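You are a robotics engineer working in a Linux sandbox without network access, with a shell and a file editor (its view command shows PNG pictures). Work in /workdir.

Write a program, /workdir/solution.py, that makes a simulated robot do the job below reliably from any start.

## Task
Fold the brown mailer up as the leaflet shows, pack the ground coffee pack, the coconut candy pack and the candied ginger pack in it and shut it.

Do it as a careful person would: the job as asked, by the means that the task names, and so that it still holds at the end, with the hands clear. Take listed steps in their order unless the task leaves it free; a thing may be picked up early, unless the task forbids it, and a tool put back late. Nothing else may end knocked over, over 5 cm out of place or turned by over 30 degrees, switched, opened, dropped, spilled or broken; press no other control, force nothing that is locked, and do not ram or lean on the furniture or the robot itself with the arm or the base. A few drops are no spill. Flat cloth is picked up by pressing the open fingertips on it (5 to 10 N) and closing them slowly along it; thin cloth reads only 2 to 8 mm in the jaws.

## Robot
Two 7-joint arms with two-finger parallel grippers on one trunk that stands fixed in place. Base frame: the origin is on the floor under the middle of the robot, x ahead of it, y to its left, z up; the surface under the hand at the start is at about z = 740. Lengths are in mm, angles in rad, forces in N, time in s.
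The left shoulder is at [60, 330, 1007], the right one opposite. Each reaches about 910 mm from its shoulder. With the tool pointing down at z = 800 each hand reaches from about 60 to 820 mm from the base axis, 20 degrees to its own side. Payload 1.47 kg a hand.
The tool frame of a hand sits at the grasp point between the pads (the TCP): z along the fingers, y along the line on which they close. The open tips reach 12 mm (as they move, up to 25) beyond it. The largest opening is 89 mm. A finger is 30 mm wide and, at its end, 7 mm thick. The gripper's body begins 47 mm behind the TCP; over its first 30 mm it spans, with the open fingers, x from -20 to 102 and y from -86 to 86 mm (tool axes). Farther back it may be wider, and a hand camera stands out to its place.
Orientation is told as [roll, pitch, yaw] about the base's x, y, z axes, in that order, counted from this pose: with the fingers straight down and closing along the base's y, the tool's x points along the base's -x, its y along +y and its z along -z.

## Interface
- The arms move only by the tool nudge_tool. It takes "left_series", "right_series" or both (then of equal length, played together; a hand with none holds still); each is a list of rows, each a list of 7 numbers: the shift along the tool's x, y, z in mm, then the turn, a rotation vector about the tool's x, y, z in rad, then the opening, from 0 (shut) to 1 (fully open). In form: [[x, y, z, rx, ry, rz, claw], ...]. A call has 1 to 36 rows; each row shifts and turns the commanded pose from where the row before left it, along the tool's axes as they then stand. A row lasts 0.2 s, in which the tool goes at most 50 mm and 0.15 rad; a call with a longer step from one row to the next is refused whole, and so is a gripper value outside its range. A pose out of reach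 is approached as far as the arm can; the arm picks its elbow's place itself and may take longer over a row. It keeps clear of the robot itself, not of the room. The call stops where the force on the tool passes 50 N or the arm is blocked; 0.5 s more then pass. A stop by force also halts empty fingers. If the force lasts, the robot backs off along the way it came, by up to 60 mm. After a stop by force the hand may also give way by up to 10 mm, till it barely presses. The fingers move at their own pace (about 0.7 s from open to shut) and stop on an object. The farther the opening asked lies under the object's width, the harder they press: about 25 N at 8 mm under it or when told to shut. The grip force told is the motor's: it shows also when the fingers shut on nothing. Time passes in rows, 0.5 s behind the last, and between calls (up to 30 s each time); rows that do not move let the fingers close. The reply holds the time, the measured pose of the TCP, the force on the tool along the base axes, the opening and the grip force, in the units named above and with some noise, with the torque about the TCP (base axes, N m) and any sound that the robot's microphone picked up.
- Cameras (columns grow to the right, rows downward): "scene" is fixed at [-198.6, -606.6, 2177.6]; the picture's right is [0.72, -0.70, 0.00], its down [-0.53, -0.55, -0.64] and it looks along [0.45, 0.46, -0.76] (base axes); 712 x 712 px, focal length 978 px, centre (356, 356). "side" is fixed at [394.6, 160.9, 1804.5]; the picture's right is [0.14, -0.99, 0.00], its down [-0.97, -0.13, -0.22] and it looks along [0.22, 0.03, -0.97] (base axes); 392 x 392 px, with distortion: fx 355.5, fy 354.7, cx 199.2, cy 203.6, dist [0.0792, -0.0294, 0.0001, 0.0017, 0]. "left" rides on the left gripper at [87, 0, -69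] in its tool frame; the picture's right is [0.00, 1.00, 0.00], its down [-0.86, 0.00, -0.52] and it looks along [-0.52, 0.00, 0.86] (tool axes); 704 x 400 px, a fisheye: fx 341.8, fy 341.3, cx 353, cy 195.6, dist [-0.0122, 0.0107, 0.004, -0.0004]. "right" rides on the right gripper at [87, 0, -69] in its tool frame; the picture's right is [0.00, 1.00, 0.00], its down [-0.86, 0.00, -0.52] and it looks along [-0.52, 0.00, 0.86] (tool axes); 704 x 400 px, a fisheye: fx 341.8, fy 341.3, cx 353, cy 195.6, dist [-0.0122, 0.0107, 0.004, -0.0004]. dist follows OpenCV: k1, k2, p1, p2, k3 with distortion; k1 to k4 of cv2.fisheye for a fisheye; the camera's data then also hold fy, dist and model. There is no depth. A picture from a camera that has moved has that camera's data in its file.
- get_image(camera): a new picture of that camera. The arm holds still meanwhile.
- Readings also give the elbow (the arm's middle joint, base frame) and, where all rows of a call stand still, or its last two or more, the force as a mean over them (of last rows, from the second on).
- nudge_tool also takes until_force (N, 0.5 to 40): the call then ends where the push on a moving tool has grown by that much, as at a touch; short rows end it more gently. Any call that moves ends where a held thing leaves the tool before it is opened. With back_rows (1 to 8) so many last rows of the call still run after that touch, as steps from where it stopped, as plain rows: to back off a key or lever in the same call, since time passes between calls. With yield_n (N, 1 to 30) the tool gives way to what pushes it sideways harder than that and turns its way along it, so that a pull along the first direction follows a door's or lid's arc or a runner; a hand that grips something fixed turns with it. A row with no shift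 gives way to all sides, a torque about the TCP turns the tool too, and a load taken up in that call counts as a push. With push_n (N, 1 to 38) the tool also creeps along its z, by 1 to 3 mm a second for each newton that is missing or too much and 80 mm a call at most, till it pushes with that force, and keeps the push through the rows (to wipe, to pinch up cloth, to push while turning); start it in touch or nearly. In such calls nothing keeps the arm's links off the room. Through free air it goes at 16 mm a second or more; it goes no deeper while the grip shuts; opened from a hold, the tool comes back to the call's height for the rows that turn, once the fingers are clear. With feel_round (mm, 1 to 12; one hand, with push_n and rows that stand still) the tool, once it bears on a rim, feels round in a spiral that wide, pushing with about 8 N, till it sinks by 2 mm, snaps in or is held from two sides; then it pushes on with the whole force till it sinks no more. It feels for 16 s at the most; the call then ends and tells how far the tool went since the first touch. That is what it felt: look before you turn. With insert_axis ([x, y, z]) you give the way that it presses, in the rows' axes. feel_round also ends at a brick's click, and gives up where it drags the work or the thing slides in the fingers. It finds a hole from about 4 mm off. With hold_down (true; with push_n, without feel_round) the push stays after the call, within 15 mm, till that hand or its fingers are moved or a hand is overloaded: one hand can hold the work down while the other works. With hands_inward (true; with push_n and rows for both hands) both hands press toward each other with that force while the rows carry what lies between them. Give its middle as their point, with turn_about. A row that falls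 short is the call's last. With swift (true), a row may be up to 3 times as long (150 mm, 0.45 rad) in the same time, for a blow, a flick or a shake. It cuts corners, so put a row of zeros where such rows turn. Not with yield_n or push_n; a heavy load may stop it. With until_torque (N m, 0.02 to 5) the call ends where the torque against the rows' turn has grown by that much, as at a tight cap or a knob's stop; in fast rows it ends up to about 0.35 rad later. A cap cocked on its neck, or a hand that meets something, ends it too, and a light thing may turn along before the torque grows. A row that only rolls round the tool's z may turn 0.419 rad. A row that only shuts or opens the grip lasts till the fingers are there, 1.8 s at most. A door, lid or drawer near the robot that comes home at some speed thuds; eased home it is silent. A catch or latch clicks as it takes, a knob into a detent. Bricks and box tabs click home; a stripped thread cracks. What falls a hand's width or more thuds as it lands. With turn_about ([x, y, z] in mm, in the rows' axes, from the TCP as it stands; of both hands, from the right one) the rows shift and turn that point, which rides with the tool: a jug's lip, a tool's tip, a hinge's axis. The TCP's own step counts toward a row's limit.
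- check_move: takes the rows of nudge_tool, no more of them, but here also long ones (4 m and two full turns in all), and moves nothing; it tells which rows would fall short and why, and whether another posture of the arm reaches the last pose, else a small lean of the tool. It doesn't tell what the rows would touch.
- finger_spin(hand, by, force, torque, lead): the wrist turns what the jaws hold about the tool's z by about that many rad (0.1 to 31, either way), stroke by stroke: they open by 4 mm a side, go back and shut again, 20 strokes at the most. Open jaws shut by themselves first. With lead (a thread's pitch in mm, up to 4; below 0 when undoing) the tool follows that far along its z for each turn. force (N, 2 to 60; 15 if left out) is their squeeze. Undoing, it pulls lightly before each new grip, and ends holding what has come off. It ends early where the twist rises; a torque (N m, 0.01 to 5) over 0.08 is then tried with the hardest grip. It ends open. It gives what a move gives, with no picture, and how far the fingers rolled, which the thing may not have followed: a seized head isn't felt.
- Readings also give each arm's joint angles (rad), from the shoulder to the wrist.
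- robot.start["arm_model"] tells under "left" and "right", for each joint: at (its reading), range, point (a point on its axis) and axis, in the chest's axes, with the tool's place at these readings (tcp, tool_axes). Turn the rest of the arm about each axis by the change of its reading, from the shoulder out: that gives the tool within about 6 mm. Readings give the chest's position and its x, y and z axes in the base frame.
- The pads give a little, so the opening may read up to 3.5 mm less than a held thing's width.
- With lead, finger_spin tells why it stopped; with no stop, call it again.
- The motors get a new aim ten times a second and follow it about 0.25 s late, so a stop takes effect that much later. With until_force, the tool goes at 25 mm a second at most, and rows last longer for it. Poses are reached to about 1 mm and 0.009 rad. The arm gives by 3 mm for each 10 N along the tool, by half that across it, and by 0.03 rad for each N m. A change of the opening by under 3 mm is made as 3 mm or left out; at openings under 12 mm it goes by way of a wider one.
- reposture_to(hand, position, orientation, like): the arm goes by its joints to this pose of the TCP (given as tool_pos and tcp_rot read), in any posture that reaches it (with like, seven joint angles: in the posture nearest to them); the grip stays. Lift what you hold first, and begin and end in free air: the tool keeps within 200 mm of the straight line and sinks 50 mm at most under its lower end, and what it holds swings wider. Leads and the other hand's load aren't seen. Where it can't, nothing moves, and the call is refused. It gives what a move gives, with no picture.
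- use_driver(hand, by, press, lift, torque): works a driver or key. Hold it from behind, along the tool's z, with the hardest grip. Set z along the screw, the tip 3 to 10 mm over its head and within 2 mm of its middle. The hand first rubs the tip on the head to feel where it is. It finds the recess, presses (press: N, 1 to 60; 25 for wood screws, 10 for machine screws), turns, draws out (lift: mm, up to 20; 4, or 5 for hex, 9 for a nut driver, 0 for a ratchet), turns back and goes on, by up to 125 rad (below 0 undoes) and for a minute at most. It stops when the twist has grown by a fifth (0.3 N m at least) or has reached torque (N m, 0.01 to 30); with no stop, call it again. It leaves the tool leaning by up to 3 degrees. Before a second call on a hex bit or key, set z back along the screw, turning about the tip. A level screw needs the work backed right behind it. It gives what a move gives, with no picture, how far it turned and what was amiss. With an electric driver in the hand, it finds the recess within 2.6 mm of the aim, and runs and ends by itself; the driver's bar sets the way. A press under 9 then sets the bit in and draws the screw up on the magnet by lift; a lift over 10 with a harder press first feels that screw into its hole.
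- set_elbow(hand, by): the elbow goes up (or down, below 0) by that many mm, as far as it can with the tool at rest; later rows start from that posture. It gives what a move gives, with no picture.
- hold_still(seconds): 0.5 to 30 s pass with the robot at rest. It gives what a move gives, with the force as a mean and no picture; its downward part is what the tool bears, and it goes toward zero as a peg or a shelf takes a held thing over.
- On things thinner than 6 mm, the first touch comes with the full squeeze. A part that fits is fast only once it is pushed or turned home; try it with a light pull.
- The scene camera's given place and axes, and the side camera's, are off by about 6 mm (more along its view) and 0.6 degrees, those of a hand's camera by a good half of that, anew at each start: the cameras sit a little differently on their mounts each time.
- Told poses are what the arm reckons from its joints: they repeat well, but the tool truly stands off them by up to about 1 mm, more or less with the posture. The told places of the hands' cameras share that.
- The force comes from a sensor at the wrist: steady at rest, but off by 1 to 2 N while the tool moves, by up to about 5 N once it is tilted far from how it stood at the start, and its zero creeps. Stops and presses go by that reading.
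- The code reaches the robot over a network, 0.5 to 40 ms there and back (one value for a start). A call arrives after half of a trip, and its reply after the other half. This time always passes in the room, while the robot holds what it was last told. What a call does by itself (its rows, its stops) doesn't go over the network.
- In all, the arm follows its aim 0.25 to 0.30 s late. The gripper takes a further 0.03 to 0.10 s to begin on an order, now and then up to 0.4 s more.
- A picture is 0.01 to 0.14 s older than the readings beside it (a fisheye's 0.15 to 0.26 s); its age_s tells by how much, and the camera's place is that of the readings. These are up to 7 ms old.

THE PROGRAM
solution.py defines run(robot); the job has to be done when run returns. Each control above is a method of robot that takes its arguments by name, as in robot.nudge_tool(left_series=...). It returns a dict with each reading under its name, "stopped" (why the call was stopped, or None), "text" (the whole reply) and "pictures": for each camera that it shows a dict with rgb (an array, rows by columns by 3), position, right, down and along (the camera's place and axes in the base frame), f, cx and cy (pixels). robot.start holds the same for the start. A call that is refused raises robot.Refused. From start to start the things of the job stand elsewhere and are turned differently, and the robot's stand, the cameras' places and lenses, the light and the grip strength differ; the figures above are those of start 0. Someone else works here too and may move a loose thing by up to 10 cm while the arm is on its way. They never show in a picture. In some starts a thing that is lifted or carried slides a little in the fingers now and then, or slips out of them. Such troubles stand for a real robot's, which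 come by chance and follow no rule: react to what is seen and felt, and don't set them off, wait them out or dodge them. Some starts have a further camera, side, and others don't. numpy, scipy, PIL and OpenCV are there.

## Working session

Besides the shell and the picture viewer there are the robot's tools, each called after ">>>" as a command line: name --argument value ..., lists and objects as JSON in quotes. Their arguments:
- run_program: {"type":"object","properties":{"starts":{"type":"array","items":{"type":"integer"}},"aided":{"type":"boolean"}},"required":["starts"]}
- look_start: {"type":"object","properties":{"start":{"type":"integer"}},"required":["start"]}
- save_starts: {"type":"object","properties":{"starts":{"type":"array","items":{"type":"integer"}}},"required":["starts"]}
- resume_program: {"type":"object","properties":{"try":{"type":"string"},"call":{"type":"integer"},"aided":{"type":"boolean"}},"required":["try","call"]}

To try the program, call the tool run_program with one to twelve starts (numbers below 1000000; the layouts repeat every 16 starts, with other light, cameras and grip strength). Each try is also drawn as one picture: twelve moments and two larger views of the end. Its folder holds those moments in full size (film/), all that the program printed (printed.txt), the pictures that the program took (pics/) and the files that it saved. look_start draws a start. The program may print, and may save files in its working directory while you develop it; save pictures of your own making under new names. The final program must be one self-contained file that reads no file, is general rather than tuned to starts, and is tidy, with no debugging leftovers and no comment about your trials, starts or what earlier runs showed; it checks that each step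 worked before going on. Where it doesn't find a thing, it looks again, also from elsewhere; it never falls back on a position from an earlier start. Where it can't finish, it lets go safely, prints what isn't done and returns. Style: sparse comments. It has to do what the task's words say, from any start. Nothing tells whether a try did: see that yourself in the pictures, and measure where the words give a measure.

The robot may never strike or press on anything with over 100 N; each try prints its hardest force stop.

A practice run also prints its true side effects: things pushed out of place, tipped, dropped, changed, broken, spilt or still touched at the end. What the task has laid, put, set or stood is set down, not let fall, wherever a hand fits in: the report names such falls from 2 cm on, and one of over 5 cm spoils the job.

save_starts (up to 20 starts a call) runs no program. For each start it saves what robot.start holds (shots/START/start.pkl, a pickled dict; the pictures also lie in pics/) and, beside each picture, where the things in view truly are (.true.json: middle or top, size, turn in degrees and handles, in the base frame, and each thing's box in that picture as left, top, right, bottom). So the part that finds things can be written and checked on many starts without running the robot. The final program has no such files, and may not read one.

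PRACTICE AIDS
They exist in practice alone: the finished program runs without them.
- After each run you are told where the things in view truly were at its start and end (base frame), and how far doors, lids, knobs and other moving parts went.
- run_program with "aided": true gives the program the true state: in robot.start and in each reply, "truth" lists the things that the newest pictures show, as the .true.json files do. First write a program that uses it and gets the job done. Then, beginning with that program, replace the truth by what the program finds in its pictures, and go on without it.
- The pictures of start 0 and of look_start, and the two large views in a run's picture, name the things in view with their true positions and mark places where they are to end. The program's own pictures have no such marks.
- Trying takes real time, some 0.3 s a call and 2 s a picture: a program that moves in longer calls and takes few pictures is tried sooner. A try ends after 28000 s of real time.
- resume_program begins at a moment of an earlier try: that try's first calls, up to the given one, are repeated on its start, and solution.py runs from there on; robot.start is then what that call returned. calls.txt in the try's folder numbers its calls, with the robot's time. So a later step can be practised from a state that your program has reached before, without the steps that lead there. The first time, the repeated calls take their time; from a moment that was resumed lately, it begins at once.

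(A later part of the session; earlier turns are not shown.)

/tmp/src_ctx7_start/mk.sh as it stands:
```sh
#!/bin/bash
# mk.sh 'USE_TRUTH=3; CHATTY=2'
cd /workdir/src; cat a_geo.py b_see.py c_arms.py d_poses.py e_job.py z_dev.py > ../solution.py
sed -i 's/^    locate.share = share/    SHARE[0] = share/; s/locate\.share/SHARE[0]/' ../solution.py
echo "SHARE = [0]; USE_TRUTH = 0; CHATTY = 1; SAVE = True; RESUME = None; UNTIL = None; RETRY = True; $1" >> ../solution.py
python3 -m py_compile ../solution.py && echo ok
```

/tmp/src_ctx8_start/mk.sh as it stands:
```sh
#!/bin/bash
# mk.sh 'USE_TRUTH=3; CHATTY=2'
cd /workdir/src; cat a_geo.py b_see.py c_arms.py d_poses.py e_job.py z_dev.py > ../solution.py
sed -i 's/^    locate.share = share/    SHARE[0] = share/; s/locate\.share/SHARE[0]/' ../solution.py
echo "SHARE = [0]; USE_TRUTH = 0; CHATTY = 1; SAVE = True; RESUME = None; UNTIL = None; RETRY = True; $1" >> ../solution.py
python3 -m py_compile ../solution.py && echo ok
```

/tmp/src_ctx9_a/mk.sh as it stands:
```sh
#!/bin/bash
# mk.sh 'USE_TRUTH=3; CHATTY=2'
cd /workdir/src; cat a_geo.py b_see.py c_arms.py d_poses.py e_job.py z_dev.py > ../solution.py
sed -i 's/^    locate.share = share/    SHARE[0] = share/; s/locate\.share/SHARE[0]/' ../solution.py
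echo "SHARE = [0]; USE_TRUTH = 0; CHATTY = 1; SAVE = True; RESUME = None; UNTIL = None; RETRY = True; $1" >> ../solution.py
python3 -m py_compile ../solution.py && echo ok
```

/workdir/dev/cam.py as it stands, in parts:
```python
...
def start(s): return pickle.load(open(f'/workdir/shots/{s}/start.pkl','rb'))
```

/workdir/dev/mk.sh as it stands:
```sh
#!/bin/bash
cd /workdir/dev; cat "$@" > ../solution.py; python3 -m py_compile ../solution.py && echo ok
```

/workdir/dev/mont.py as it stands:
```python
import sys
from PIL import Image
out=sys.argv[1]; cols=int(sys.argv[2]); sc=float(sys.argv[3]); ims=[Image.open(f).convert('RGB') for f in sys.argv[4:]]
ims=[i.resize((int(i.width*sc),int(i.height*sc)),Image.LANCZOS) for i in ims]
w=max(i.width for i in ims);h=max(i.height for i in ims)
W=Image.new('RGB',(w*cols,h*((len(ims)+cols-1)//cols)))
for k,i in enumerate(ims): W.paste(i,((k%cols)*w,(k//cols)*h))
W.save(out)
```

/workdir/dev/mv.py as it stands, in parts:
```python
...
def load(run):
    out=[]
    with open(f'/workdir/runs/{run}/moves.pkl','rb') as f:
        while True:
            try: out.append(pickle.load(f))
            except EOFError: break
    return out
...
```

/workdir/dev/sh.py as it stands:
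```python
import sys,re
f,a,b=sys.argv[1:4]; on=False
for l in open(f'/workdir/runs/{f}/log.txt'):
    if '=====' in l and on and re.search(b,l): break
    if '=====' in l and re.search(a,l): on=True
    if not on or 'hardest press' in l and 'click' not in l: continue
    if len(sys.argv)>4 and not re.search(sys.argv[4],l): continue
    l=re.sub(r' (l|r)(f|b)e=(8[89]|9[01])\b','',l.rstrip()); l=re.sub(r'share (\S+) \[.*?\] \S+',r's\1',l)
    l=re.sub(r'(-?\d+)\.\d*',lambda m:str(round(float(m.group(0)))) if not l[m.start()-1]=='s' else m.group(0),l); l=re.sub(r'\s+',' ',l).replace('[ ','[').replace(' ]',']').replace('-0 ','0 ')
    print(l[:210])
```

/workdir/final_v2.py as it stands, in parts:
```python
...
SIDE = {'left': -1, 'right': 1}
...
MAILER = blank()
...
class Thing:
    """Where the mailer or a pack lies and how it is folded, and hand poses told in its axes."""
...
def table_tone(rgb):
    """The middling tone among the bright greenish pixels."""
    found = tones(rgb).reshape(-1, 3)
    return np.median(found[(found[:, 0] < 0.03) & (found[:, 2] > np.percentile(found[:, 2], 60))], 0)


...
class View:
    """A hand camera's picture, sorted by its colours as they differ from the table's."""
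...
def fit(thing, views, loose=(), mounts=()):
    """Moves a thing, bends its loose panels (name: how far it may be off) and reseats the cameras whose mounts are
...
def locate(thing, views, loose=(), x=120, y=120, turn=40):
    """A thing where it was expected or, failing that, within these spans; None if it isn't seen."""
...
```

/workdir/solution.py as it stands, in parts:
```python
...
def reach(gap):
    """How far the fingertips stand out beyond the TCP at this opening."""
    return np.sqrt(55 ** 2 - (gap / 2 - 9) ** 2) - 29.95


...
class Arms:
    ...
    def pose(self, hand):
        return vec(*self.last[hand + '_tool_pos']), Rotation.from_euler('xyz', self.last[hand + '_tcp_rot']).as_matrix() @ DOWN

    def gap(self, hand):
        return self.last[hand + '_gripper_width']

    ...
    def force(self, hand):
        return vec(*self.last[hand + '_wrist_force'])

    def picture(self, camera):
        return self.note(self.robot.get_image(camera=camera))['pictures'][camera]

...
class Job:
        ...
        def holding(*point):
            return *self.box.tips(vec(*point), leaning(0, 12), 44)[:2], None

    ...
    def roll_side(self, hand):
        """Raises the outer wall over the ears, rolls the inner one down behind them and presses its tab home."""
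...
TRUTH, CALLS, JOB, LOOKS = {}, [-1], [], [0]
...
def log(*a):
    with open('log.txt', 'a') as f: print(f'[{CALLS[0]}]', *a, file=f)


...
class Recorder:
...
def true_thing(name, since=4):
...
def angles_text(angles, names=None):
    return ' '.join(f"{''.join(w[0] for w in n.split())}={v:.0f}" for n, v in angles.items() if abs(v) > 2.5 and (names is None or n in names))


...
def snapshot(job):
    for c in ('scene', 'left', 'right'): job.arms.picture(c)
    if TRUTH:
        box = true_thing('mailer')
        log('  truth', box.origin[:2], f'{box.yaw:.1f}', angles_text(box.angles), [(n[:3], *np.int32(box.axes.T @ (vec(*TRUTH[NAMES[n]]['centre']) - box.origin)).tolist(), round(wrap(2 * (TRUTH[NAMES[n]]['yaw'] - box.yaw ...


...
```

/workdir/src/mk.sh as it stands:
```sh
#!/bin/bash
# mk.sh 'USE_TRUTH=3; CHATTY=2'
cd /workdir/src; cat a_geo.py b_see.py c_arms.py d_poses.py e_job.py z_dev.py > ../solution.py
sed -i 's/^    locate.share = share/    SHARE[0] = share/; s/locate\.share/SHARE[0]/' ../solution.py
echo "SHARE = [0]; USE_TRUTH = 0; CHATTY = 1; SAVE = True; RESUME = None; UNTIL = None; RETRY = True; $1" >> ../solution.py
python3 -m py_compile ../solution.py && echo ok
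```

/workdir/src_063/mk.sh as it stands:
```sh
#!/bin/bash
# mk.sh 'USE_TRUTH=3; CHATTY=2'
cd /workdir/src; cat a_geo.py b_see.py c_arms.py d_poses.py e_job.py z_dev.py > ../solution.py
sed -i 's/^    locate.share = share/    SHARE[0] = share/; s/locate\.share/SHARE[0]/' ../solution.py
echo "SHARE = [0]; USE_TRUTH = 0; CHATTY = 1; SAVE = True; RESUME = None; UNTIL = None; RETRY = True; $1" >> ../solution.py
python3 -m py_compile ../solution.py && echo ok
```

>>> run_program --starts '[2005,2007]' --aided true

```text
start 2005: the program ran to its end; ended at 689 s after 395 calls; force stops 0; side effects: none; picture: runs/067_start2005/film.png
truly, at the start (base frame, mm): brown mailer middle [612.0, 123.0, 741.0], turned 13.0 degrees; ground coffee pack middle [626.0, 475.0, 751.0], turned -90.0 degrees; brown mailer inside top [611.0, 127.0, 743.0], turned 13.0 degrees; coconut candy pack middle [710.0, -220.0, 751.0], turned 70.0 degrees; candied ginger pack middle [638.0, -69.0, 751.0], turned -73.0 degrees; brown mailer tuck flap middle [561.0, 345.0, 741.0], turned to -0.0 degrees (shut 90.0, open 0.0); brown mailer left lid wing middle [469.0, 249.0, 741.0], turned to 0.0 degrees (shut 90.0, open 0.0); brown mailer lid middle [577.0, 274.0, 741.0], turned to -0.0 degrees (shut 90.0, open 0.0); brown mailer left back ear middle [476.0, 170.0, 741.0], turned to 0.0 degrees (shut 90.0, open 0.0); brown mailer back wall middle [594.0, 200.0, 741.0], turned to -0.0 degrees (shut 90.0, open 0.0); brown mailer right lid wing middle [685.0, 300.0, 741.0], turned to 0.0 degrees (shut 90.0, open 0.0); brown mailer left front ear middle [510.0, 21.0, 741.0], turned to -0.0 degrees (shut 90.0, open 0.0); brown mailer left inner wall middle [428.0, 81.0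, 741.0], turned to -0.0 degrees (shut 90.0, open 0.0); brown mailer left wall top middle [456.0, 87.0, 741.0], turned to -0.0 degrees (shut 90.0, open 0.0); brown mailer left outer wall middle [486.0, 94.0, 741.0], turned to -0.0 degrees (shut 90.0, open 0.0); brown mailer right back ear middle [714.0, 226.0, 741.0], turned to 0.0 degrees (shut 90.0, open 0.0)
truly, at the end (base frame, mm): brown mailer middle [538.0, -48.0, 741.0], turned -90.0 degrees; ground coffee pack middle [626.0, 475.0, 751.0], turned -90.0 degrees; brown mailer inside top [542.0, -48.0, 743.0], turned -90.0 degrees; coconut candy pack middle [497.0, -418.0, 751.0], turned 70.0 degrees; candied ginger pack middle [605.0, -418.0, 751.0], turned -72.0 degrees; brown mailer left lid wing middle [591.0, 63.0, 845.0], turned to 0.1 degrees (shut 90.0, open 0.0); brown mailer right lid wing middle [592.0, -159.0, 845.0], turned to 1.3 degrees (shut 90.0, open 0.0); brown mailer left wall top middle [538.0, 52.0, 794.0], turned to 94.4 degrees (shut 90.0, open 0.0); brown mailer tuck flap middle [593.0, -48.0, 917.0], turned to 0.1 degrees (shut 90.0, open 0.0); brown mailer left front ear middle [508.0, 52.0, 767.0], turned to 89.4 degrees (shut 90.0, open 0.0); brown mailer right front ear middle [509.0, -149.0, 767.0], turned to 88.8 degrees (shut 90.0, open 0.0); brown mailer left outer wall middle [538.0, 55.0, 768.0], turned to 89.5 degrees (shut 90.0, open 0.0); brown mailer left inner wall middle [538.0, 48.0, 768.0], turned to 84.8 degrees (shut 90.0, open 0.0); brown mailer left back ear middle [568.0, 52.0, 767.0], turned to 89.4 degrees (shut 90.0, open 0.0); brown mailer right inner wall middle [539.0, -237.0, 743.0], turned to 0.0 degrees (shut 90.0, open 0.0); brown mailer right wall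 top middle [539.0, -208.0, 742.0], turned to 0.2 degrees (shut 90.0, open 0.0)
truly, parts that move: brown mailer tuck flap turns from 90 (shut) to 0 (open) degrees: -0 at the start, -0 to 0.1 on the way, 0.1 at the end; brown mailer left lid wing turns from 90 (shut) to 0 (open) degrees: 0 at the start, 0 to 0.1 on the way, 0.1 at the end; brown mailer lid turns from 90 (shut) to 0 (open) degrees: -0 at the start, -0 to 6.3 on the way, 0.5 at the end; brown mailer left back ear turns from 90 (shut) to 0 (open) degrees: 0 at the start, -8.2 to 156.7 on the way, 89.4 at the end; brown mailer back wall turns from 90 (shut) to 0 (open) degrees: -0 at the start, -0 to 140 on the way, 88.6 at the end; brown mailer right lid wing turns from 90 (shut) to 0 (open) degrees: 0 at the start, 0 to 4.8 on the way, 1.3 at the end; brown mailer left front ear turns from 90 (shut) to 0 (open) degrees: -0 at the start, -6.7 to 159.2 on the way, 89.4 at the end; brown mailer left inner wall turns from 90 (shut) to 0 (open) degrees: -0 at the start, -0 to 110.6 on the way, 84.8 at the end
Not done: fold the right side, set the mailer straight, put the coffee pack in, put the coconut pack in, put the ginger pack in, fold the left wing, fold the right wing, crease the tuck flap, shut the lid

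start 2007: the program ran to its end; ended at 653 s after 351 calls; force stops 0; side effects: none; picture: runs/067_start2007/film.png
truly, at the start (base frame, mm): brown mailer middle [572.0, 72.0, 741.0], turned -87.0 degrees; ground coffee pack middle [580.0, 370.0, 751.0], turned 35.0 degrees; brown mailer inside top [576.0, 72.0, 743.0], turned -87.0 degrees; coconut candy pack middle [694.0, -144.0, 751.0], turned -159.0 degrees; candied ginger pack middle [524.0, -211.0, 751.0], turned 161.0 degrees; brown mailer left front ear middle [490.0, 191.0, 741.0], turned to -0.0 degrees (shut 90.0, open 0.0); brown mailer left wall top middle [565.0, 232.0, 741.0], turned to -0.0 degrees (shut 90.0, open 0.0); brown mailer left inner wall middle [564.0, 261.0, 741.0], turned to 0.0 degrees (shut 90.0, open 0.0); brown mailer left outer wall middle [567.0, 202.0, 741.0], turned to -0.0 degrees (shut 90.0, open 0.0); brown mailer right front ear middle [501.0, -53.0, 741.0], turned to -0.0 degrees (shut 90.0, open 0.0); brown mailer right inner wall middle [581.0, -117.0, 741.0], turned to 0.0 degrees (shut 90.0, open 0.0); brown mailer right wall top middle [579.0, -88.0, 741.0], turned to 0.0 degrees (shut 90.0, open 0.0); brown mailer right outer wall middle [578.0, -58.0, 741.0], turned to -0.0 degrees (shut 90.0, open 0.0); brown mailer front wall middle [495.0, 69.0, 741.0], turned to 0.0 degrees (shut 90.0, open 0.0); brown mailer left back ear middle [644.0, 198.0, 741.0], turned to 0.0 degrees (shut 90.0, open 0.0); brown mailer right back ear middle [654.0, -47.0, 741.0], turned to 0.0 degrees (shut 90.0, open 0.0)
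truly, at the end (base frame, mm): brown mailer middle [537.0, -49.0, 741.0], turned -90.0 degrees; ground coffee pack middle [500.0, 420.0, 751.0], turned 36.0 degrees; brown mailer inside top [541.0, -49.0, 743.0], turned -90.0 degrees; coconut candy pack middle [499.0, -418.0, 751.0], turned -159.0 degrees; candied ginger pack middle [600.0, -418.0, 751.0], turned 161.0 degrees; brown mailer left lid wing middle [591.0, 62.0, 845.0], turned to 0.1 degrees (shut 90.0, open 0.0); brown mailer right lid wing middle [592.0, -160.0, 845.0], turned to 1.3 degrees (shut 90.0, open 0.0); brown mailer left wall top middle [536.0, 51.0, 794.0], turned to 94.0 degrees (shut 90.0, open 0.0); brown mailer tuck flap middle [594.0, -49.0, 917.0], turned to -0.0 degrees (shut 90.0, open 0.0); brown mailer left front ear middle [506.0, 51.0, 767.0], turned to 89.4 degrees (shut 90.0, open 0.0); brown mailer right front ear middle [507.0, -150.0, 767.0], turned to 88.3 degrees (shut 90.0, open 0.0); brown mailer left outer wall middle [536.0, 54.0, 768.0], turned to 89.5 degrees (shut 90.0, open 0.0); brown mailer left inner wall middle [536.0, 47.0, 768.0], turned to 85.2 degrees (shut 90.0, open 0.0); brown mailer left back ear middle [566.0, 51.0, 767.0], turned to 89.4 degrees (shut 90.0, open 0.0); brown mailer right inner wall middle [537.0, -238.0, 743.0], turned to 0.1 degrees (shut 90.0, open 0.0); brown mailer right wall top middle [537.0, -209.0, 742.0], turned to 0.3 degrees (shut 90.0, open 0.0)
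truly, parts that move: brown mailer left front ear turns from 90 (shut) to 0 (open) degrees: -0 at the start, -8.3 to 157 on the way, 89.4 at the end; brown mailer left wall top turns from 90 (shut) to 0 (open) degrees: -0 at the start, -0.2 to 99 on the way, 94 at the end; brown mailer left inner wall turns from 90 (shut) to 0 (open) degrees: 0 at the start, 0 to 110.3 on the way, 85.2 at the end; brown mailer left outer wall turns from 90 (shut) to 0 (open) degrees: -0 at the start, -0 to 90.5 on the way, 89.5 at the end; brown mailer right front ear turns from 90 (shut) to 0 (open) degrees: -0 at the start, -8.3 to 159 on the way, 88.3 at the end; brown mailer right inner wall turns from 90 (shut) to 0 (open) degrees: 0 at the start, 0 to 0.1 on the way, 0.1 at the end; brown mailer right wall top turns from 90 (shut) to 0 (open) degrees: 0 at the start, 0 to 0.3 on the way, 0.3 at the end; brown mailer right outer wall turns from 90 (shut) to 0 (open) degrees: -0 at the start, -0 to 8.4 on the way, 1 at the end
Not done: fold the right side, set the mailer straight, put the coffee pack in, put the coconut pack in, put the ginger pack in, fold the left wing, fold the right wing, crease the tuck flap, shut the lid
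```

```bash
cd /workdir/runs/066_start2005 && for f in pics/*.json; do python3 - "$f" <<'E'
import json,sys
d=json.load(open(sys.argv[1])); print(sys.argv[1][5:-5], d.get('t'), end=' | ')
E
done; echo; cat pics/361_left.json; grep get_image calls.txt | awk '{printf "%s:%s ", $1,$2}'; echo; cd /workdir; python3 dev/sh.py 067_start2005 "fold the left side" "fold the right side"; python3 dev/sh.py 067_start2007 "fold the left side" "fold the right side"
```

```text
000_left None | 000_right None | 000_scene None | 000_side None | 001_left None | 002_right None | 008_left None | 009_right None | 013_left None | 014_right None | 017_left None | 018_right None | 023_left None | 039_right None | 056_right None | 074_left None | 075_right None | 102_left None | 103_right None | 129_left None | 130_right None | 157_left None | 158_right None | 161_left None | 162_right None | 166_left None | 167_right None | 170_left None | 171_right None | 175_left None | 176_right None | 180_left None | 181_right None | 193_right None | 214_right None | 229_left None | 230_right None | 233_left None | 234_right None | 247_right None | 261_left None | 262_right None | 274_right None | 289_left None | 290_right None | 300_left None | 305_left None | 325_left None | 326_right None | 337_right None | 342_right None | 361_left None | 362_right None | 387_left None | 391_left None | 421_left None | 422_right None | 448_left None | 481_left None | 482_right None | 507_left None | 541_left None | 542_right None | 567_left None | 615_left None | 616_right None | 642_left None | 
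{"position": [367.7, 169.4, 1047.3], "right": [0.0021, 1.0, -0.0024], "down": [0.8536, -0.0005, 0.5209], "along": [0.5209, -0.0031, -0.8536], "f": 341.8, "cx": 353.0, "cy": 195.6, "fy": 341.3, "dist": [-0.0122, 0.0107, 0.004, -0.0004], "model": "fisheye", "age_s": 0.205}1:0.0 2:0.1 7:10.5 8:10.5 11:15.5 12:15.5 15:19.4 16:19.4 20:26.4 33:48.9 46:70.5 60:98.9 61:98.9 84:130.6 85:130.7 108:160.9 109:160.9 133:188.8 134:188.8 137:190.4 138:190.5 141:192.8 142:192.9 145:199.3 146:199.4 149:203.3 150:203.3 154:212.8 155:212.8 166:230.3 184:265.1 197:304.6 198:304.6 201:306.6 202:306.6 214:324.9 226:362.2 227:362.3 238:381.0 251:426.6 252:426.6 262:444.8 266:448.5 284:503.7 285:503.8 296:522.5 300:525.8 318:580.4 319:580.5 343:610.6 347:613.9 375:673.3 376:673.3 401:703.8 433:757.5 434:757.6 458:787.1 491:842.0 492:842.1 516:871.4 563:939.1 564:939.2 589:969.9 
[320] ===== fold the left side t=576 edge 429 clicks 0
[322] pinch:988 t=581 r:[100 4 27] F[-1 0 1] w40
[335] pinch:988 t=596 r:[100 4 25] F[-1 0 0] w30
[341] hold_ears:1005 t=604 r:[100 4 18] F[0 -2 4] w3
[344] look28 mailer x1 s0.89 f=90 b=89 ERR [1 -2] 0 TRUE f=89 b=88 tilt 0
[345] centre:1017 t=608 r:[148 -1 18] F[0 -1 5] w3
[348] look29 mailer x1 s0.89 f=90 b=89 ERR [2 -2] 0 TRUE f=89 b=88 tilt 0
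[349] reposture left [-84 21 93 108 -22 74 -105] t 614
[352] curl_side:1147 t=619 l:[-239 -34 9] F[0 -1 0] w0 r:[98 1 18] F[0 -1 3] w3
[354] curl_side:1150 t=623 l:[-209 -33 9] F[0 -1 -1] w0 r:[101 0 19] F[-1 0 1] w3
[356] curl_side:1152 t=630 l:[-110 -1 96] F[0 -1 -1] w0 r:[98 1 18] F[0 0 3] w3
[358] curl_side:1153 t=639 l:[-76 -1 56] F[-1 -1 2] w0 r:[100 0 18] F[2 0 5] w3
[359] curl_side:1154 t=644 l:[-89 -1 62] F[1 -2 0] w60 r:[98 1 18] F[-1 -1 3] w3
[360] curl_side:1156 t=647 l:[-90 -1 30] F[1 -1 0] w38 r:[98 0 18] F[-2 0 2] w3
[361] stop: stopped in row 7 (left hand): the held thing left the tool; the commanded pose is now the
[363] roll_side:1122 t=650 l:[-89 -2 17] F[-2 0 -1] w32 r:[99 1 18] F[2 -1 0] w3
[364] roll_side:1123 t=653 l:[-96 -2 19] F[-2 0 -1] w20 r:[99 0 18] F[2 -2 0] w3
[365] roll_side:1124 t=654 l:[-100 -2 24] F[-3 0 2] w10 r:[99 1 18] F[3 -1 0] w4
[366] note: ['heard: click']
[366] roll_side:1125 t=656 l:[-102 -1 20] F[-3 0 5] w16 r:[100 0 18] F[3 0 1] w3
[376] press:540 t=668 l:[-98 0 64] F[0 -1 -1] w0 r:[98 1 18] F[0 0 0] w3
[388] reposture left [-10 1 9 109 0 70 -121] t 686
[392] look30 mailer x2 s0.82 f=90 b=90 lo=88 lt=90 li=90 ERR [1 0] 0 TRUE f=90 b=89 lo=90 lt=94 li=85 rbe=85 tilt 0
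[392] bend left outer 90 want 90 true 90 age 0
[395] truth [538 -48] -90 f=90 b=89 lo=90 lt=94 li=85 rbe=85 [('cof', -523, 88, 11, 0), ('coc', 370, -41, 11, -20), ('gin', 370, 66, 11, 18)]
[272] ===== fold the left side t=532 edge 429 clicks 0
[274] pinch:988 t=537 r:[100 3 27] F[0 0 0] w40
[289] pinch:988 t=556 r:[100 4 26] F[0 0 0] w30
[297] hold_ears:1005 t=567 r:[99 4 20] F[0 -1 0] w3
[300] look27 mailer x1 s0.86 f=90 b=88 ERR [2 -1] 0 TRUE f=88 b=87 tilt 0
[301] centre:1017 t=570 r:[148 1 20] F[0 0 0] w3
[304] look28 mailer x1 s0.88 f=90 b=88 ERR [2 -2] 0 TRUE f=88 b=87 tilt 0
[305] reposture left [-85 21 94 109 -22 74 -105] t 577
[308] curl_side:1147 t=581 l:[-239 -35 10] F[0 1 0] w0 r:[98 3 20] F[0 0 -1] w3
[310] curl_side:1150 t=585 l:[-209 -34 10] F[0 1 1] w0 r:[102 3 20] F[0 0 0] w3
[312] curl_side:1152 t=593 l:[-109 -2 97] F[0 1 0] w0 r:[99 3 20] F[0 0 0] w3
[314] curl_side:1153 t=602 l:[-76 -2 58] F[0 1 2] w0 r:[99 3 20] F[1 1 0] w3
[315] curl_side:1154 t=607 l:[-88 -2 64] F[1 0 1] w60 r:[99 3 20] F[-1 0 0] w3
[316] curl_side:1156 t=610 l:[-89 -2 31] F[1 1 2] w38 r:[99 3 20] F[-1 0 0] w3
[317] stop: stopped in row 6 (left hand): the held thing left the tool; the commanded pose is now the
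[319] roll_side:1122 t=614 l:[-88 -2 19] F[0 1 2] w34 r:[100 3 20] F[1 0 0] w3
[320] roll_side:1123 t=615 l:[-95 -3 18] F[0 1 1] w22 r:[99 3 20] F[0 0 0] w3
[321] roll_side:1124 t=617 l:[-101 -3 24] F[-2 0 3] w10 r:[99 3 20] F[2 0 0] w3
[322] note: ['heard: click']
[322] roll_side:1125 t=619 l:[-103 -2 19] F[-3 0 6] w16 r:[99 3 20] F[2 -1 1] w3
[332] press:540 t=632 l:[-98 0 64] F[0 1 0] w0 r:[99 3 20] F[0 0 0] w3
[344] reposture left [-9 0 8 109 0 70 -121] t 650
[348] look29 mailer x2 s0.87 f=90 b=89 lo=88 lt=90 li=90 ERR [1 0] 0 TRUE f=89 b=88 lo=90 lt=94 li=85 rbe=87 tilt 0
[348] bend left outer 90 want 90 true 90 age 0
[351] truth [537 -49] -90 f=89 b=88 lo=90 lt=94 li=85 rbe=87 [('cof', -469, -36, 11, -54), ('coc', 369, -38, 11, -69), ('gin', 369, 62, 11, 71)]
```

```bash
cd /workdir && cat > dev/re2005.py <<'E'
import sys, json, pickle
sys.path.insert(0,'/workdir')
from final_v2 import *
from PIL import Image
D='/workdir/runs/066_start2005/pics/'
def pic(n):
    d=json.load(open(D+n+'.json')); d={k:(np.array(v) if isinstance(v,list) else v) for k,v in d.items()}
    d['rgb']=np.array(Image.open(D+n+'.png').convert('RGB')); return d
T={'left':table_tone(pic('001_left')['rgb']),'right':table_tone(pic('002_right')['rgb'])}
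M={h:np.zeros(6) for h in SIDE}
V=lambda *ns:[View(n[4:],pic(n),T[n[4:]],M[n[4:]]) for n in ns]
np.set_printoptions(precision=1,suppress=True)
v=V('013_left','014_right','017_left','018_right')
box=locate(Thing('mailer',612,123,13),v); box=fit(box,v,(),M)[0]; print(box.origin,box.yaw,M)
box=locate(Thing('mailer',490,0,-90),V('161_left','162_right')); print(box.origin,box.yaw)
box=fit(box,V('166_left','167_right','170_left','171_right','175_left','176_right'),(),M)[0]; print(box.origin,box.yaw,M)
A={n:90 for n in MAILER if 'front' in n or 'back' in n}
loose={n:3 if A.get(n)==90 else 2 for n in MAILER if n!='base'}
for n,y in (('387_left',0),('391_left',-50)):
    b=locate(Thing('mailer',539,y,-90,A),V(n),loose); print(n,b.origin,b.yaw,{k:round(v) for k,v in b.angles.items()})
pickle.dump(dict(tones=T,mounts=M,box=('mailer',*b.origin[:2],b.yaw,A)),open('/workdir/dev/re2005.pkl','wb'))
E
python3 dev/re2005.py; python3 dev/mont.py /tmp/m.png 2 1 runs/066_start2005/pics/{361_left,391_left,421_left,422_right}.png
```

```text
[613.7 122.3 740. ] 13.129935461898263 {'left': array([-1.2,  0.4, -1.2, -0.1, -0. , -0. ]), 'right': array([-4.1, -2.7, -3.7, -0.2,  0.2, -0.3])}
[489.6   4.5 740. ] -89.57995084840782
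[488.1   6.6 740. ] -89.95338774132746 {'left': array([-1.6,  0.4,  0.7, -0.1, -0.1,  0.3]), 'right': array([-0.2, -5.2, -4. , -0.2,  0. , -0.1])}
387_left [539.9  -1.2 740. ] -90.43519956170384 {'base': 0, 'front': 90, 'back': 91, 'lid': 0, 'tuck': 0, 'left front ear': 90, 'left back ear': 90, 'left wing': 0, 'left outer': -1, 'left top': 1, 'left inner': 1, 'right front ear': 90, 'right back ear': 90, 'right wing': 0, 'right outer': -1, 'right top': 0, 'right inner': 0}
391_left [538.7 -50.4 740. ] -89.9882043754246 {'base': 0, 'front': 90, 'back': 91, 'lid': 0, 'tuck': 0, 'left front ear': 90, 'left back ear': 90, 'left wing': 0, 'left outer': -1, 'left top': 1, 'left inner': 1, 'right front ear': 90, 'right back ear': 90, 'right wing': 0, 'right outer': -1, 'right top': 0, 'right inner': 0}
```

View /tmp/m.png

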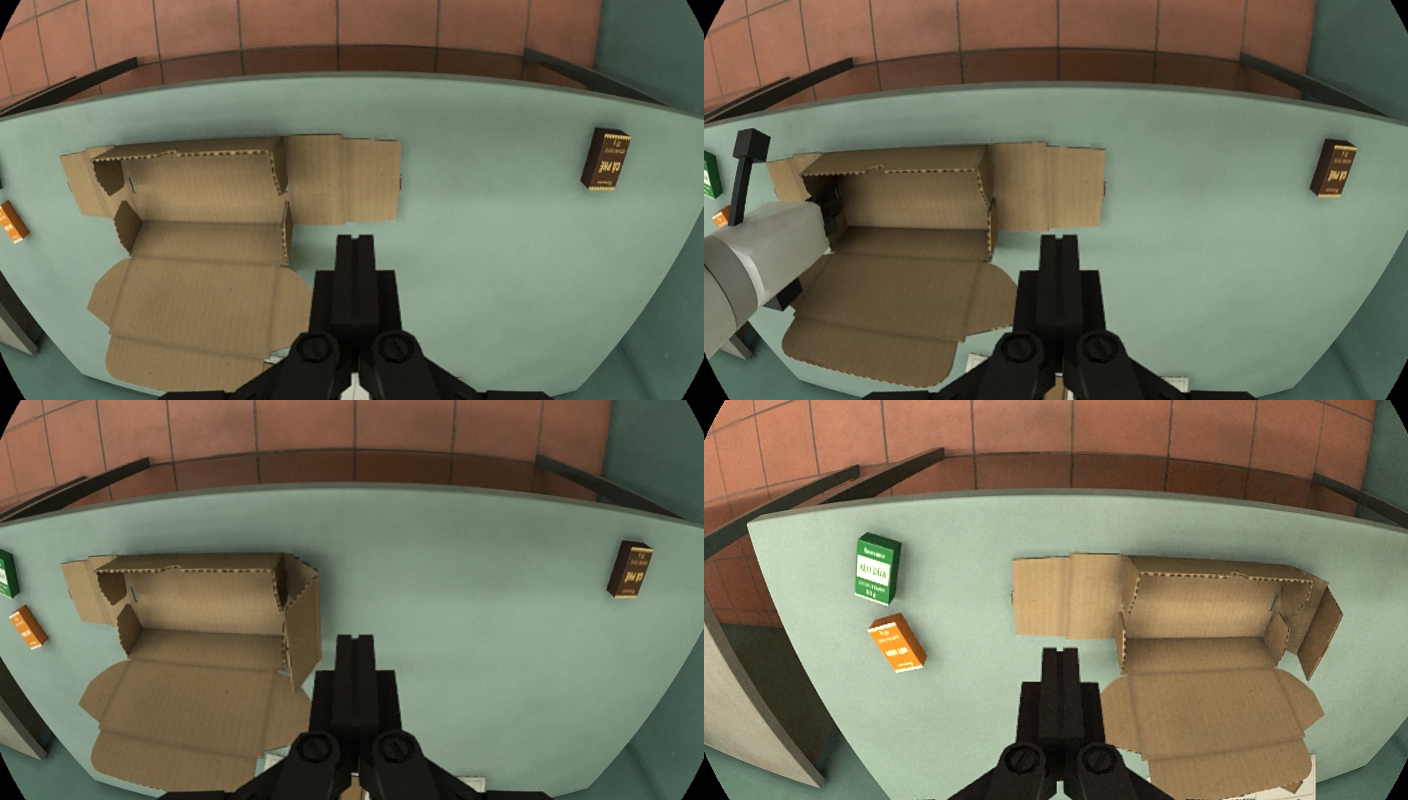

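```bash
cd /workdir && src/mk.sh "USE_TRUTH=0; CHATTY=2; RETRY=False" && cat >> solution.py <<'E'

def run(robot):
    st = pickle.load(open('/workdir/dev/re2005.pkl', 'rb'))
    job = Job(Recorder(robot)); JOB[:] = job, 'probe'
    job.tones, job.mounts, job.edge, job.box = st['tones'], st['mounts'], 429, Thing(*st['box'])
    a = job.arms
    a.holding.add('right'); a.aim['right'] = *a.aim['right'][:2], 0
    a.aim['left'] = *a.aim['left'][:2], 0
    log('===== probe', a.force('right'))
    snapshot(job)
    job.hold_ears = lambda hand: None
    try:
        job.roll_side('left')
    except Trouble as t:
        log('TROUBLE', t)
    for c in ('scene', 'left', 'right', 'side'): a.picture(c)
    snapshot(job)
E
```

```text
ok
```

>>> resume_program --try "066_start2005" --call 347 --aided true

```text
start 2005: the program ran to its end; ended at 695 s after 75 calls; force stops 0; side effects: none; picture: runs/068_start2005/film.png
truly, at the start (base frame, mm): brown mailer middle [612.0, 123.0, 741.0], turned 13.0 degrees; ground coffee pack middle [626.0, 475.0, 751.0], turned -90.0 degrees; brown mailer inside top [611.0, 127.0, 743.0], turned 13.0 degrees; coconut candy pack middle [710.0, -220.0, 751.0], turned 70.0 degrees; candied ginger pack middle [638.0, -69.0, 751.0], turned -73.0 degrees; brown mailer tuck flap middle [561.0, 345.0, 741.0], turned to -0.0 degrees (shut 90.0, open 0.0); brown mailer left lid wing middle [469.0, 249.0, 741.0], turned to 0.0 degrees (shut 90.0, open 0.0); brown mailer lid middle [577.0, 274.0, 741.0], turned to -0.0 degrees (shut 90.0, open 0.0); brown mailer left back ear middle [476.0, 170.0, 741.0], turned to 0.0 degrees (shut 90.0, open 0.0); brown mailer back wall middle [594.0, 200.0, 741.0], turned to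 -0.0 degrees (shut 90.0, open 0.0); brown mailer right lid wing middle [685.0, 300.0, 741.0], turned to 0.0 degrees (shut 90.0, open 0.0); brown mailer left front ear middle [510.0, 21.0, 741.0], turned to -0.0 degrees (shut 90.0, open 0.0); brown mailer left inner wall middle [428.0, 81.0, 741.0], turned to -0.0 degrees (shut 90.0, open 0.0); brown mailer left wall top middle [456.0, 87.0, 741.0], turned to -0.0 degrees (shut 90.0, open 0.0); brown mailer left outer wall middle [486.0, 94.0, 741.0], turned to -0.0 degrees (shut 90.0, open 0.0); brown mailer right back ear middle [714.0, 226.0, 741.0], turned to 0.0 degrees (shut 90.0, open 0.0)
truly, at the end (base frame, mm): brown mailer middle [538.0, -48.0, 741.0], turned -90.0 degrees; ground coffee pack middle [499.0, 460.0, 751.0], turned -90.0 degrees; brown mailer inside top [542.0, -48.0, 743.0], turned -90.0 degrees; coconut candy pack middle [499.0, -419.0, 751.0], turned 70.0 degrees; candied ginger pack middle [600.0, -419.0, 751.0], turned -73.0 degrees; brown mailer left lid wing middle [589.0, 63.0, 845.0], turned to 0.1 degrees (shut 90.0, open 0.0); brown mailer right lid wing middle [589.0, -159.0, 845.0], turned to 1.3 degrees (shut 90.0, open 0.0); brown mailer left wall top middle [537.0, 52.0, 794.0], turned to 94.8 degrees (shut 90.0, open 0.0); brown mailer tuck flap middle [589.0, -48.0, 917.0], turned to 0.1 degrees (shut 90.0, open 0.0); brown mailer right front ear middle [509.0, -149.0, 767.0], turned to 88.0 degrees (shut 90.0, open 0.0); brown mailer left outer wall middle [537.0, 56.0, 768.0], turned to 89.5 degrees (shut 90.0, open 0.0); brown mailer left inner wall middle [537.0, 48.0, 768.0], turned to 84.4 degrees (shut 90.0, open 0.0); brown mailer right inner wall middle [538.0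, -237.0, 744.0], turned to 0.4 degrees (shut 90.0, open 0.0); brown mailer lid middle [590.0, -48.0, 844.0], turned to 0.6 degrees (shut 90.0, open 0.0); brown mailer right wall top middle [538.0, -208.0, 743.0], turned to 1.1 degrees (shut 90.0, open 0.0); brown mailer right back ear middle [567.0, -149.0, 767.0], turned to 86.7 degrees (shut 90.0, open 0.0)
truly, parts that move: brown mailer tuck flap turns from 90 (shut) to 0 (open) degrees: -0 at the start, -0 to 0.1 on the way, 0.1 at the end; brown mailer left lid wing turns from 90 (shut) to 0 (open) degrees: 0 at the start, 0 to 0.1 on the way, 0.1 at the end; brown mailer lid turns from 90 (shut) to 0 (open) degrees: -0 at the start, -0 to 6.6 on the way, 0.6 at the end; brown mailer left back ear turns from 90 (shut) to 0 (open) degrees: 0 at the start, -9.5 to 157.1 on the way, 89.4 at the end; brown mailer back wall turns from 90 (shut) to 0 (open) degrees: -0 at the start, -0 to 140.6 on the way, 89.5 at the end; brown mailer right lid wing turns from 90 (shut) to 0 (open) degrees: 0 at the start, 0 to 4.7 on the way, 1.3 at the end; brown mailer left front ear turns from 90 (shut) to 0 (open) degrees: -0 at the start, -8.8 to 159.2 on the way, 89.4 at the end; brown mailer left inner wall turns from 90 (shut) to 0 (open) degrees: -0 at the start, -0 to 110 on the way, 84.4 at the end
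```

```bash
cd /workdir && cut -c1-260 runs/068_start2005/log.txt | grep -v "hardest press"; sed -n '345,400p' runs/068_start2005/calls.txt | awk '{printf "%s:%s%s ", $1,$2,substr($4,1,1)} END {print ""}';  awk '{printf "%s:%s%s ", $1,$2,substr($4,1,1)} END {print ""}' <(sed -n '345,380p' runs/067_start2005/calls.txt)
```

```text
[2] ===== probe [-0.2  0.7  0.5]
[5]   truth [537.4 -48. ] -89.8 f=90 b=90 lfe=88 rfe=90 rbe=90 [('cof', -508, -36, 11, 0), ('coc', 370, -39, 11, -20), ('gin', 371, 61, 11, 17)]
[6]   reposture left [ -84.   21.   93.  108.  -22.   74. -104.] t 618.7
[9] curl_side:1147 t=623 l:[-238.2  -35.9   10.3] F[ 0.4 -1.  -0.6] w0.0 r:[97.9  3.1 16.8] F[-0.1  0.1  0.1] w2.9
[13] curl_side:1150 t=627 l:[-208.6  -36.    10.1] F[ 0.3 -0.9 -0.8] w0.0 r:[100.6   3.4  17.8] F[-0.7 -0.7  1.1] w2.9 | [537.0, -50.0, 758.0] -90.0 9 f=90 b=90 rfe=90 rbe=90 ro=8
[17] curl_side:1152 t=635 l:[-109.1   -3.4   96.7] F[-0.4 -1.4 -0.6] w0.0 r:[97.8  3.5 16.7] F[ 0.4 -0.2  0.5] w3.2 | [538.0, -48.0, 743.0] -90.0 0 lfe=89 lo=88 lt=6 li=5 rfe=90 rbe=90
[21] curl_side:1153 t=644 l:[-75.8  -3.6  57.8] F[ 0.5 -0.8  1.4] w0.0 r:[97.9  3.5 16.5] F[-0.1 -0.1  0.5] w3.2 | [537.0, -48.0, 742.0] -89.0 0 lfe=90 lbe=90 lo=90 lt=88 li=8 rfe=90 rbe=90
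[24] curl_side:1154 t=648 l:[-88.1  -4.   63.8] F[ 0.8 -1.3  0.2] w60.4 r:[97.8  3.4 16.4] F[-0.6  0.   0.4] w2.9 | [538.0, -48.0, 742.0] -90.0 0 lfe=89 lbe=89 lo=82 lt=90 li=8 rfe=90 rbe=90
[27] curl_side:1156 t=651 l:[-88.9  -3.9  31. ] F[ 0.9 -1.2  0.2] w36.5 r:[97.7  3.5 16.5] F[-0.5 -0.2  0.1] w3.2 | [538.0, -48.0, 742.0] -90.0 0 lfe=90 lbe=90 lo=90 lt=98 li=36 rfe=90 rbe=90
[30] roll_side:1122 t=653 l:[-88.1  -2.4  19. ] F[-2.2 -0.9  2.9] w31.9 r:[100.    4.   16.5] F[ 2.3 -0.3  0.6] w3.2 | [538.0, -51.0, 742.0] -90.0 0 lfe=90 lbe=90 lo=90 lt=99 li=50 rfe=91 rbe=91
[33] roll_side:1123 t=655 l:[-94.6  -3.3  18.5] F[-2.1 -0.9  0.2] w21.3 r:[99.   3.6 16.8] F[ 2.2 -0.5  0.8] w3.2 | [538.0, -50.0, 742.0] -90.0 0 lfe=89 lbe=89 lo=89 lt=86 li=77 rfe=91 rbe=91
[36] roll_side:1124 t=657 l:[-99.6  -2.8  23.6] F[-4.4 -1.3  2.2] w10.4 r:[99.7  3.8 16.6] F[ 3.4 -0.2  0.4] w3.2 | [538.0, -50.0, 744.0] -90.0 1 lfe=90 lbe=90 lo=90 lt=70 li=110 rfe=91 rbe=91
[37]   note: ['heard: click']
[39] roll_side:1125 t=659 l:[-101.8   -1.7   19.5] F[-5.  -1.6  5.4] w16.0 r:[100.2   3.9  16.5] F[ 3.4 -0.2  0.6] w3.2 | [539.0, -51.0, 742.0] -90.0 0 lfe=90 lbe=90 lo=90 lt=80 li=100 rfe=91 rbe=91
[50] press:540 t=672 l:[-96.9  -0.1  64.5] F[ 0.3 -1.1 -0.7] w0.0 r:[98.   3.6 16.8] F[-0.2 -0.2  0.5] w2.9
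[64]   reposture left [  -8.    1.    7.  109.   -0.   71. -121.] t 691.6
[68] look1 mailer x2 share 0.82 [538.8 -47.7] -90.4 f=90 b=91 lfe=90 lbe=90 lo=88 lt=90 li=90 rfe=90 rbe=90 ERR [1.2 0.3] -0.6 TRUE f=90 b=90 lfe=89 lbe=89 lo=90 lt=95 li=84 rfe=88 rbe=87 tilt 0
[68]   bend left outer 90 want 90 true 89.5 age 0
[75]   truth [538. -48.] -90.0 f=90 b=90 lfe=89 lbe=89 lo=90 lt=95 li=84 rfe=88 rbe=87 [('cof', -508, -38, 11, 0), ('coc', 371, -39, 11, -20), ('gin', 371, 61, 11, 17)]
345:613.1n 346:613.9n 347:613.9g 348:613.9g 349:613.9g 350:614.0g 351:614.0g 352:614.0g 353:616.4n 354:618.7r 355:621.7n 356:623.2n 357:625.7n 358:627.0n 359:627.1g 360:627.1g 361:629.2n 362:634.8n 363:634.8g 364:634.8g 365:642.6n 366:643.7n 367:643.7g 368:643.8g 369:648.3n 370:648.3g 371:648.4g 372:651.4n 373:651.4g 374:651.5g 375:653.4n 376:653.4g 377:653.5g 378:655.0n 379:655.0g 380:655.0g 381:656.8n 382:656.8g 383:656.8g 384:658.6n 385:658.6g 386:658.6g 387:660.0n 388:661.1n 389:662.0n 390:663.0n 391:663.9n 392:664.8n 393:666.8n 394:668.3n 395:669.4n 396:670.8n 397:671.8n 398:672.5n 399:673.8n 400:675.1n 
345:607.6n 346:608.6n 347:609.4n 348:609.4g 349:612.0n 350:614.3r 351:617.2n 352:618.8n 353:621.3n 354:622.6n 355:624.8n 356:630.3n 357:638.0n 358:639.2n 359:643.7n 360:646.8n 361:648.8n 362:649.6n 363:650.5n 364:652.6n 365:654.3n 366:656.0n 367:657.4n 368:658.5n 369:659.6n 370:660.8n 371:661.7n 372:663.6n 373:665.1n 374:666.2n 375:667.6n 376:668.5n 377:669.3n 378:670.6n 379:671.7n 380:672.9n 
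```

```bash
cd /workdir && src/mk.sh "USE_TRUTH=0; CHATTY=2; RETRY=False" && cat >> solution.py <<'E'

def run(robot):
    print(robot.start['text'])
    st = pickle.load(open('/workdir/dev/re2005.pkl', 'rb'))
    job = Job(Recorder(robot)); JOB[:] = job, 'probe'
    job.tones, job.mounts, job.edge, job.box = st['tones'], st['mounts'], 429, Thing(*st['box'])
    a = job.arms; box = job.box
    for c in ('scene', 'left', 'right', 'side'): a.picture(c)
    print(' '.join(f"{h[0]}:{box.axes.T @ (a.pose(h)[0] + a.pose(h)[1][:, 2] * reach(a.gap(h)) - box.origin)} F{box.axes.T @ a.force(h)} w{a.gap(h)}" for h in SIDE))
    print(TRUTH['brown mailer'], angles_text(true_thing('mailer').angles))
E
```

```text
ok
```

>>> resume_program --try "066_start2005" --call 359 --aided true

```text
start 2005: the program ran to its end; ended at 651 s after 6 calls; force stops 0; side effects: sh box right front ear is still touched; sh box right back ear is still touched; sh box left inner is still touched; picture: runs/069_start2005/film.png
truly, at the start (base frame, mm): brown mailer middle [612.0, 123.0, 741.0], turned 13.0 degrees; ground coffee pack middle [626.0, 475.0, 751.0], turned -90.0 degrees; brown mailer inside top [611.0, 127.0, 743.0], turned 13.0 degrees; coconut candy pack middle [710.0, -220.0, 751.0], turned 70.0 degrees; candied ginger pack middle [638.0, -69.0, 751.0], turned -73.0 degrees; brown mailer tuck flap middle [561.0, 345.0, 741.0], turned to -0.0 degrees (shut 90.0, open 0.0); brown mailer left lid wing middle [469.0, 249.0, 741.0], turned to 0.0 degrees (shut 90.0, open 0.0); brown mailer lid middle [577.0, 274.0, 741.0], turned to -0.0 degrees (shut 90.0, open 0.0); brown mailer left back ear middle [476.0, 170.0, 741.0], turned to 0.0 degrees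 (shut 90.0, open 0.0); brown mailer back wall middle [594.0, 200.0, 741.0], turned to -0.0 degrees (shut 90.0, open 0.0); brown mailer right lid wing middle [685.0, 300.0, 741.0], turned to 0.0 degrees (shut 90.0, open 0.0); brown mailer left front ear middle [510.0, 21.0, 741.0], turned to -0.0 degrees (shut 90.0, open 0.0); brown mailer left inner wall middle [428.0, 81.0, 741.0], turned to -0.0 degrees (shut 90.0, open 0.0); brown mailer left wall top middle [456.0, 87.0, 741.0], turned to -0.0 degrees (shut 90.0, open 0.0); brown mailer left outer wall middle [486.0, 94.0, 741.0], turned to -0.0 degrees (shut 90.0, open 0.0); brown mailer right back ear middle [714.0, 226.0, 741.0], turned to 0.0 degrees (shut 90.0, open 0.0)
truly, at the end (base frame, mm): brown mailer middle [538.0, -48.0, 742.0], turned -90.0 degrees; ground coffee pack middle [499.0, 460.0, 751.0], turned -90.0 degrees; brown mailer inside top [542.0, -48.0, 743.0], turned -90.0 degrees; coconut candy pack middle [499.0, -419.0, 751.0], turned 70.0 degrees; candied ginger pack middle [600.0, -419.0, 751.0], turned -73.0 degrees; brown mailer left wall top middle [537.0, 54.0, 795.0], turned to 91.6 degrees (shut 90.0, open 0.0); brown mailer left inner wall middle [537.0, 32.0, 777.0], turned to 43.8 degrees (shut 90.0, open 0.0); brown mailer left outer wall middle [537.0, 56.0, 768.0], turned to 87.6 degrees (shut 90.0, open 0.0); brown mailer right front ear middle [509.0, -148.0, 766.0], turned to 89.7 degrees (shut 90.0, open 0.0); brown mailer right back ear middle [567.0, -148.0, 767.0], turned to 89.7 degrees (shut 90.0, open 0.0); brown mailer left front ear middle [508.0, 52.0, 766.0], turned to 89.3 degrees (shut 90.0, open 0.0); brown mailer right outer wall middle [538.0, -178.0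, 742.0], turned to 0.9 degrees (shut 90.0, open 0.0); brown mailer right wall top middle [538.0, -208.0, 743.0], turned to 1.1 degrees (shut 90.0, open 0.0); brown mailer left lid wing middle [589.0, 63.0, 845.0], turned to 0.1 degrees (shut 90.0, open 0.0); brown mailer right lid wing middle [589.0, -159.0, 845.0], turned to 1.3 degrees (shut 90.0, open 0.0); brown mailer right inner wall middle [538.0, -237.0, 744.0], turned to 0.4 degrees (shut 90.0, open 0.0)
truly, parts that move: brown mailer tuck flap turns from 90 (shut) to 0 (open) degrees: -0 at the start, -0 to 0.1 on the way, 0.1 at the end; brown mailer left lid wing turns from 90 (shut) to 0 (open) degrees: 0 at the start, 0 to 0.1 on the way, 0.1 at the end; brown mailer lid turns from 90 (shut) to 0 (open) degrees: -0 at the start, -0 to 0.6 on the way, 0.6 at the end; brown mailer left back ear turns from 90 (shut) to 0 (open) degrees: 0 at the start, 0 to 89.9 on the way, 89.3 at the end; brown mailer back wall turns from 90 (shut) to 0 (open) degrees: -0 at the start, -0 to 89.7 on the way, 89.7 at the end; brown mailer right lid wing turns from 90 (shut) to 0 (open) degrees: 0 at the start, 0 to 1.4 on the way, 1.3 at the end; brown mailer left front ear turns from 90 (shut) to 0 (open) degrees: -0 at the start, -0 to 89.9 on the way, 89.3 at the end; brown mailer left inner wall turns from 90 (shut) to 0 (open) degrees: -0 at the start, -0 to 43.9 on the way, 43.8 at the end
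t: 650.9
left_tool_pos: [532.0, 39.3, 794.2]
left_tcp_rot: [-0.007, -0.21, 0.004]
left_wrist_force: [-1.1, -1.1, 0.4]
left_torque: [0.05, -0.2, 0.05]
left_gripper_width: 38.4
left_grip_force: 0.8
left_joint angles: [-0.274, 0.675, 0.925, 2.0, -1.002, 0.752, -1.881]
left_elbow: [272.0, 345.9, 1216.0]
right_tool_pos: [537.3, -148.6, 780.7]
right_tcp_rot: [0.004, -0.199, 0.002]
right_wrist_force: [-0.6, 0.3, 0.3]
right_torque: [-0.09, -0.04, -0.02]
right_gripper_width: 3.2
right_grip_force: 25.1
right_joint angles: [0.187, 0.356, 0.173, 2.25, -0.344, 0.372, -2.491]
right_elbow: [206.0, -292.9, 1263.8]
left joints allow a turn about the tool's z of: [1.222, -6.283]
chest position: [0.0, 0.1, 1007.1]
chest axes: [[1.0, 0.0, 0.0], [0.0, 1.0, 0.0], [0.0, 0.0, 1.0]]
l:[-89.6  -1.7  30.6] F[ 1.1 -1.1  0.4] w38.4 r:[98.   3.4 16.6] F[-0.3 -0.6  0.3] w3.2
{'name': 'brown mailer', 'centre': [538.0, -48.0, 742.0], 'size': [206.0, 103.0, 3.0], 'yaw': -90.0, 'tilt': 0, 'foot_top_z': [740.0, 743.0], 'call': 6} lfe=89 lbe=89 lo=88 lt=92 li=44 rfe=90 rbe=90
```

```bash
cd /workdir && diff <(head -360 runs/066_start2005/calls.txt) <(head -360 runs/069_start2005/calls.txt) | head -20; sed -n '355,366p' runs/069_start2005/calls.txt; python3 - <<'E'
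import pickle
f=open('/workdir/runs/067_start2005/moves.pkl','rb')
while 1:
    try: m=pickle.load(f)
    except EOFError: break
    if 356<=m[0]<=367: print(m[0], {k:len(v) for k,v in m[2].items() if 'series' in k}, m[3]['t'], m[3]['stopped'], m[4])
E
```

```text
350,360c350,360
< 350 621.5 s nudge_tool
< 351 623.0 s nudge_tool
< 352 625.6 s nudge_tool
< 353 626.9 s nudge_tool
< 354 629.0 s nudge_tool
< 355 634.6 s nudge_tool
< 356 642.3 s nudge_tool
< 357 643.5 s nudge_tool
< 358 648.0 s nudge_tool
< 359 650.6 s nudge_tool
< 360 651.9 s nudge_tool
---
> 350 621.6 s nudge_tool
> 351 623.2 s nudge_tool
> 352 625.7 s nudge_tool
> 353 627.0 s nudge_tool
> 354 629.2 s nudge_tool
> 355 634.7 s nudge_tool
> 356 642.5 s nudge_tool
355 634.7 s nudge_tool
356 642.5 s nudge_tool
357 643.6 s nudge_tool
358 648.3 s nudge_tool
359 650.9 s nudge_tool
360 650.9 s get_image
361 650.9 s get_image
362 650.9 s get_image
363 651.0 s get_image
364 651.0 s get_image
365 651.0 s get_image
356 {'left_series': 25} 630.3 None ['roll_side:1120', 'curl_side:1152']
357 {'left_series': 36} 638.0 None ['roll_side:1120', 'curl_side:1153']
358 {'left_series': 3} 639.2 None ['roll_side:1120', 'curl_side:1153']
359 {'left_series': 20} 643.7 None ['roll_side:1120', 'curl_side:1154']
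360 {'left_series': 10} 646.8 None ['roll_side:1120', 'curl_side:1156']
361 {'left_series': 7} 648.8 stopped in row 7 (left hand): the held thing left the tool; the commanded pose is now the measured one ['<module>:75', 'roll_side:1122']
362 {'right_series': 1} 649.6 None ['<module>:75', 'roll_side:1122']
363 {'left_series': 2} 650.5 None ['<module>:75', 'roll_side:1122']
364 {'left_series': 5} 652.6 None ['<module>:75', 'roll_side:1123']
365 {'left_series': 6} 654.3 None ['<module>:75', 'roll_side:1124']
366 {'left_series': 6} 656.0 None ['<module>:75', 'roll_side:1125']
367 {'left_series': 4} 657.4 None ['roll_side:1126', 'bear:535']
```

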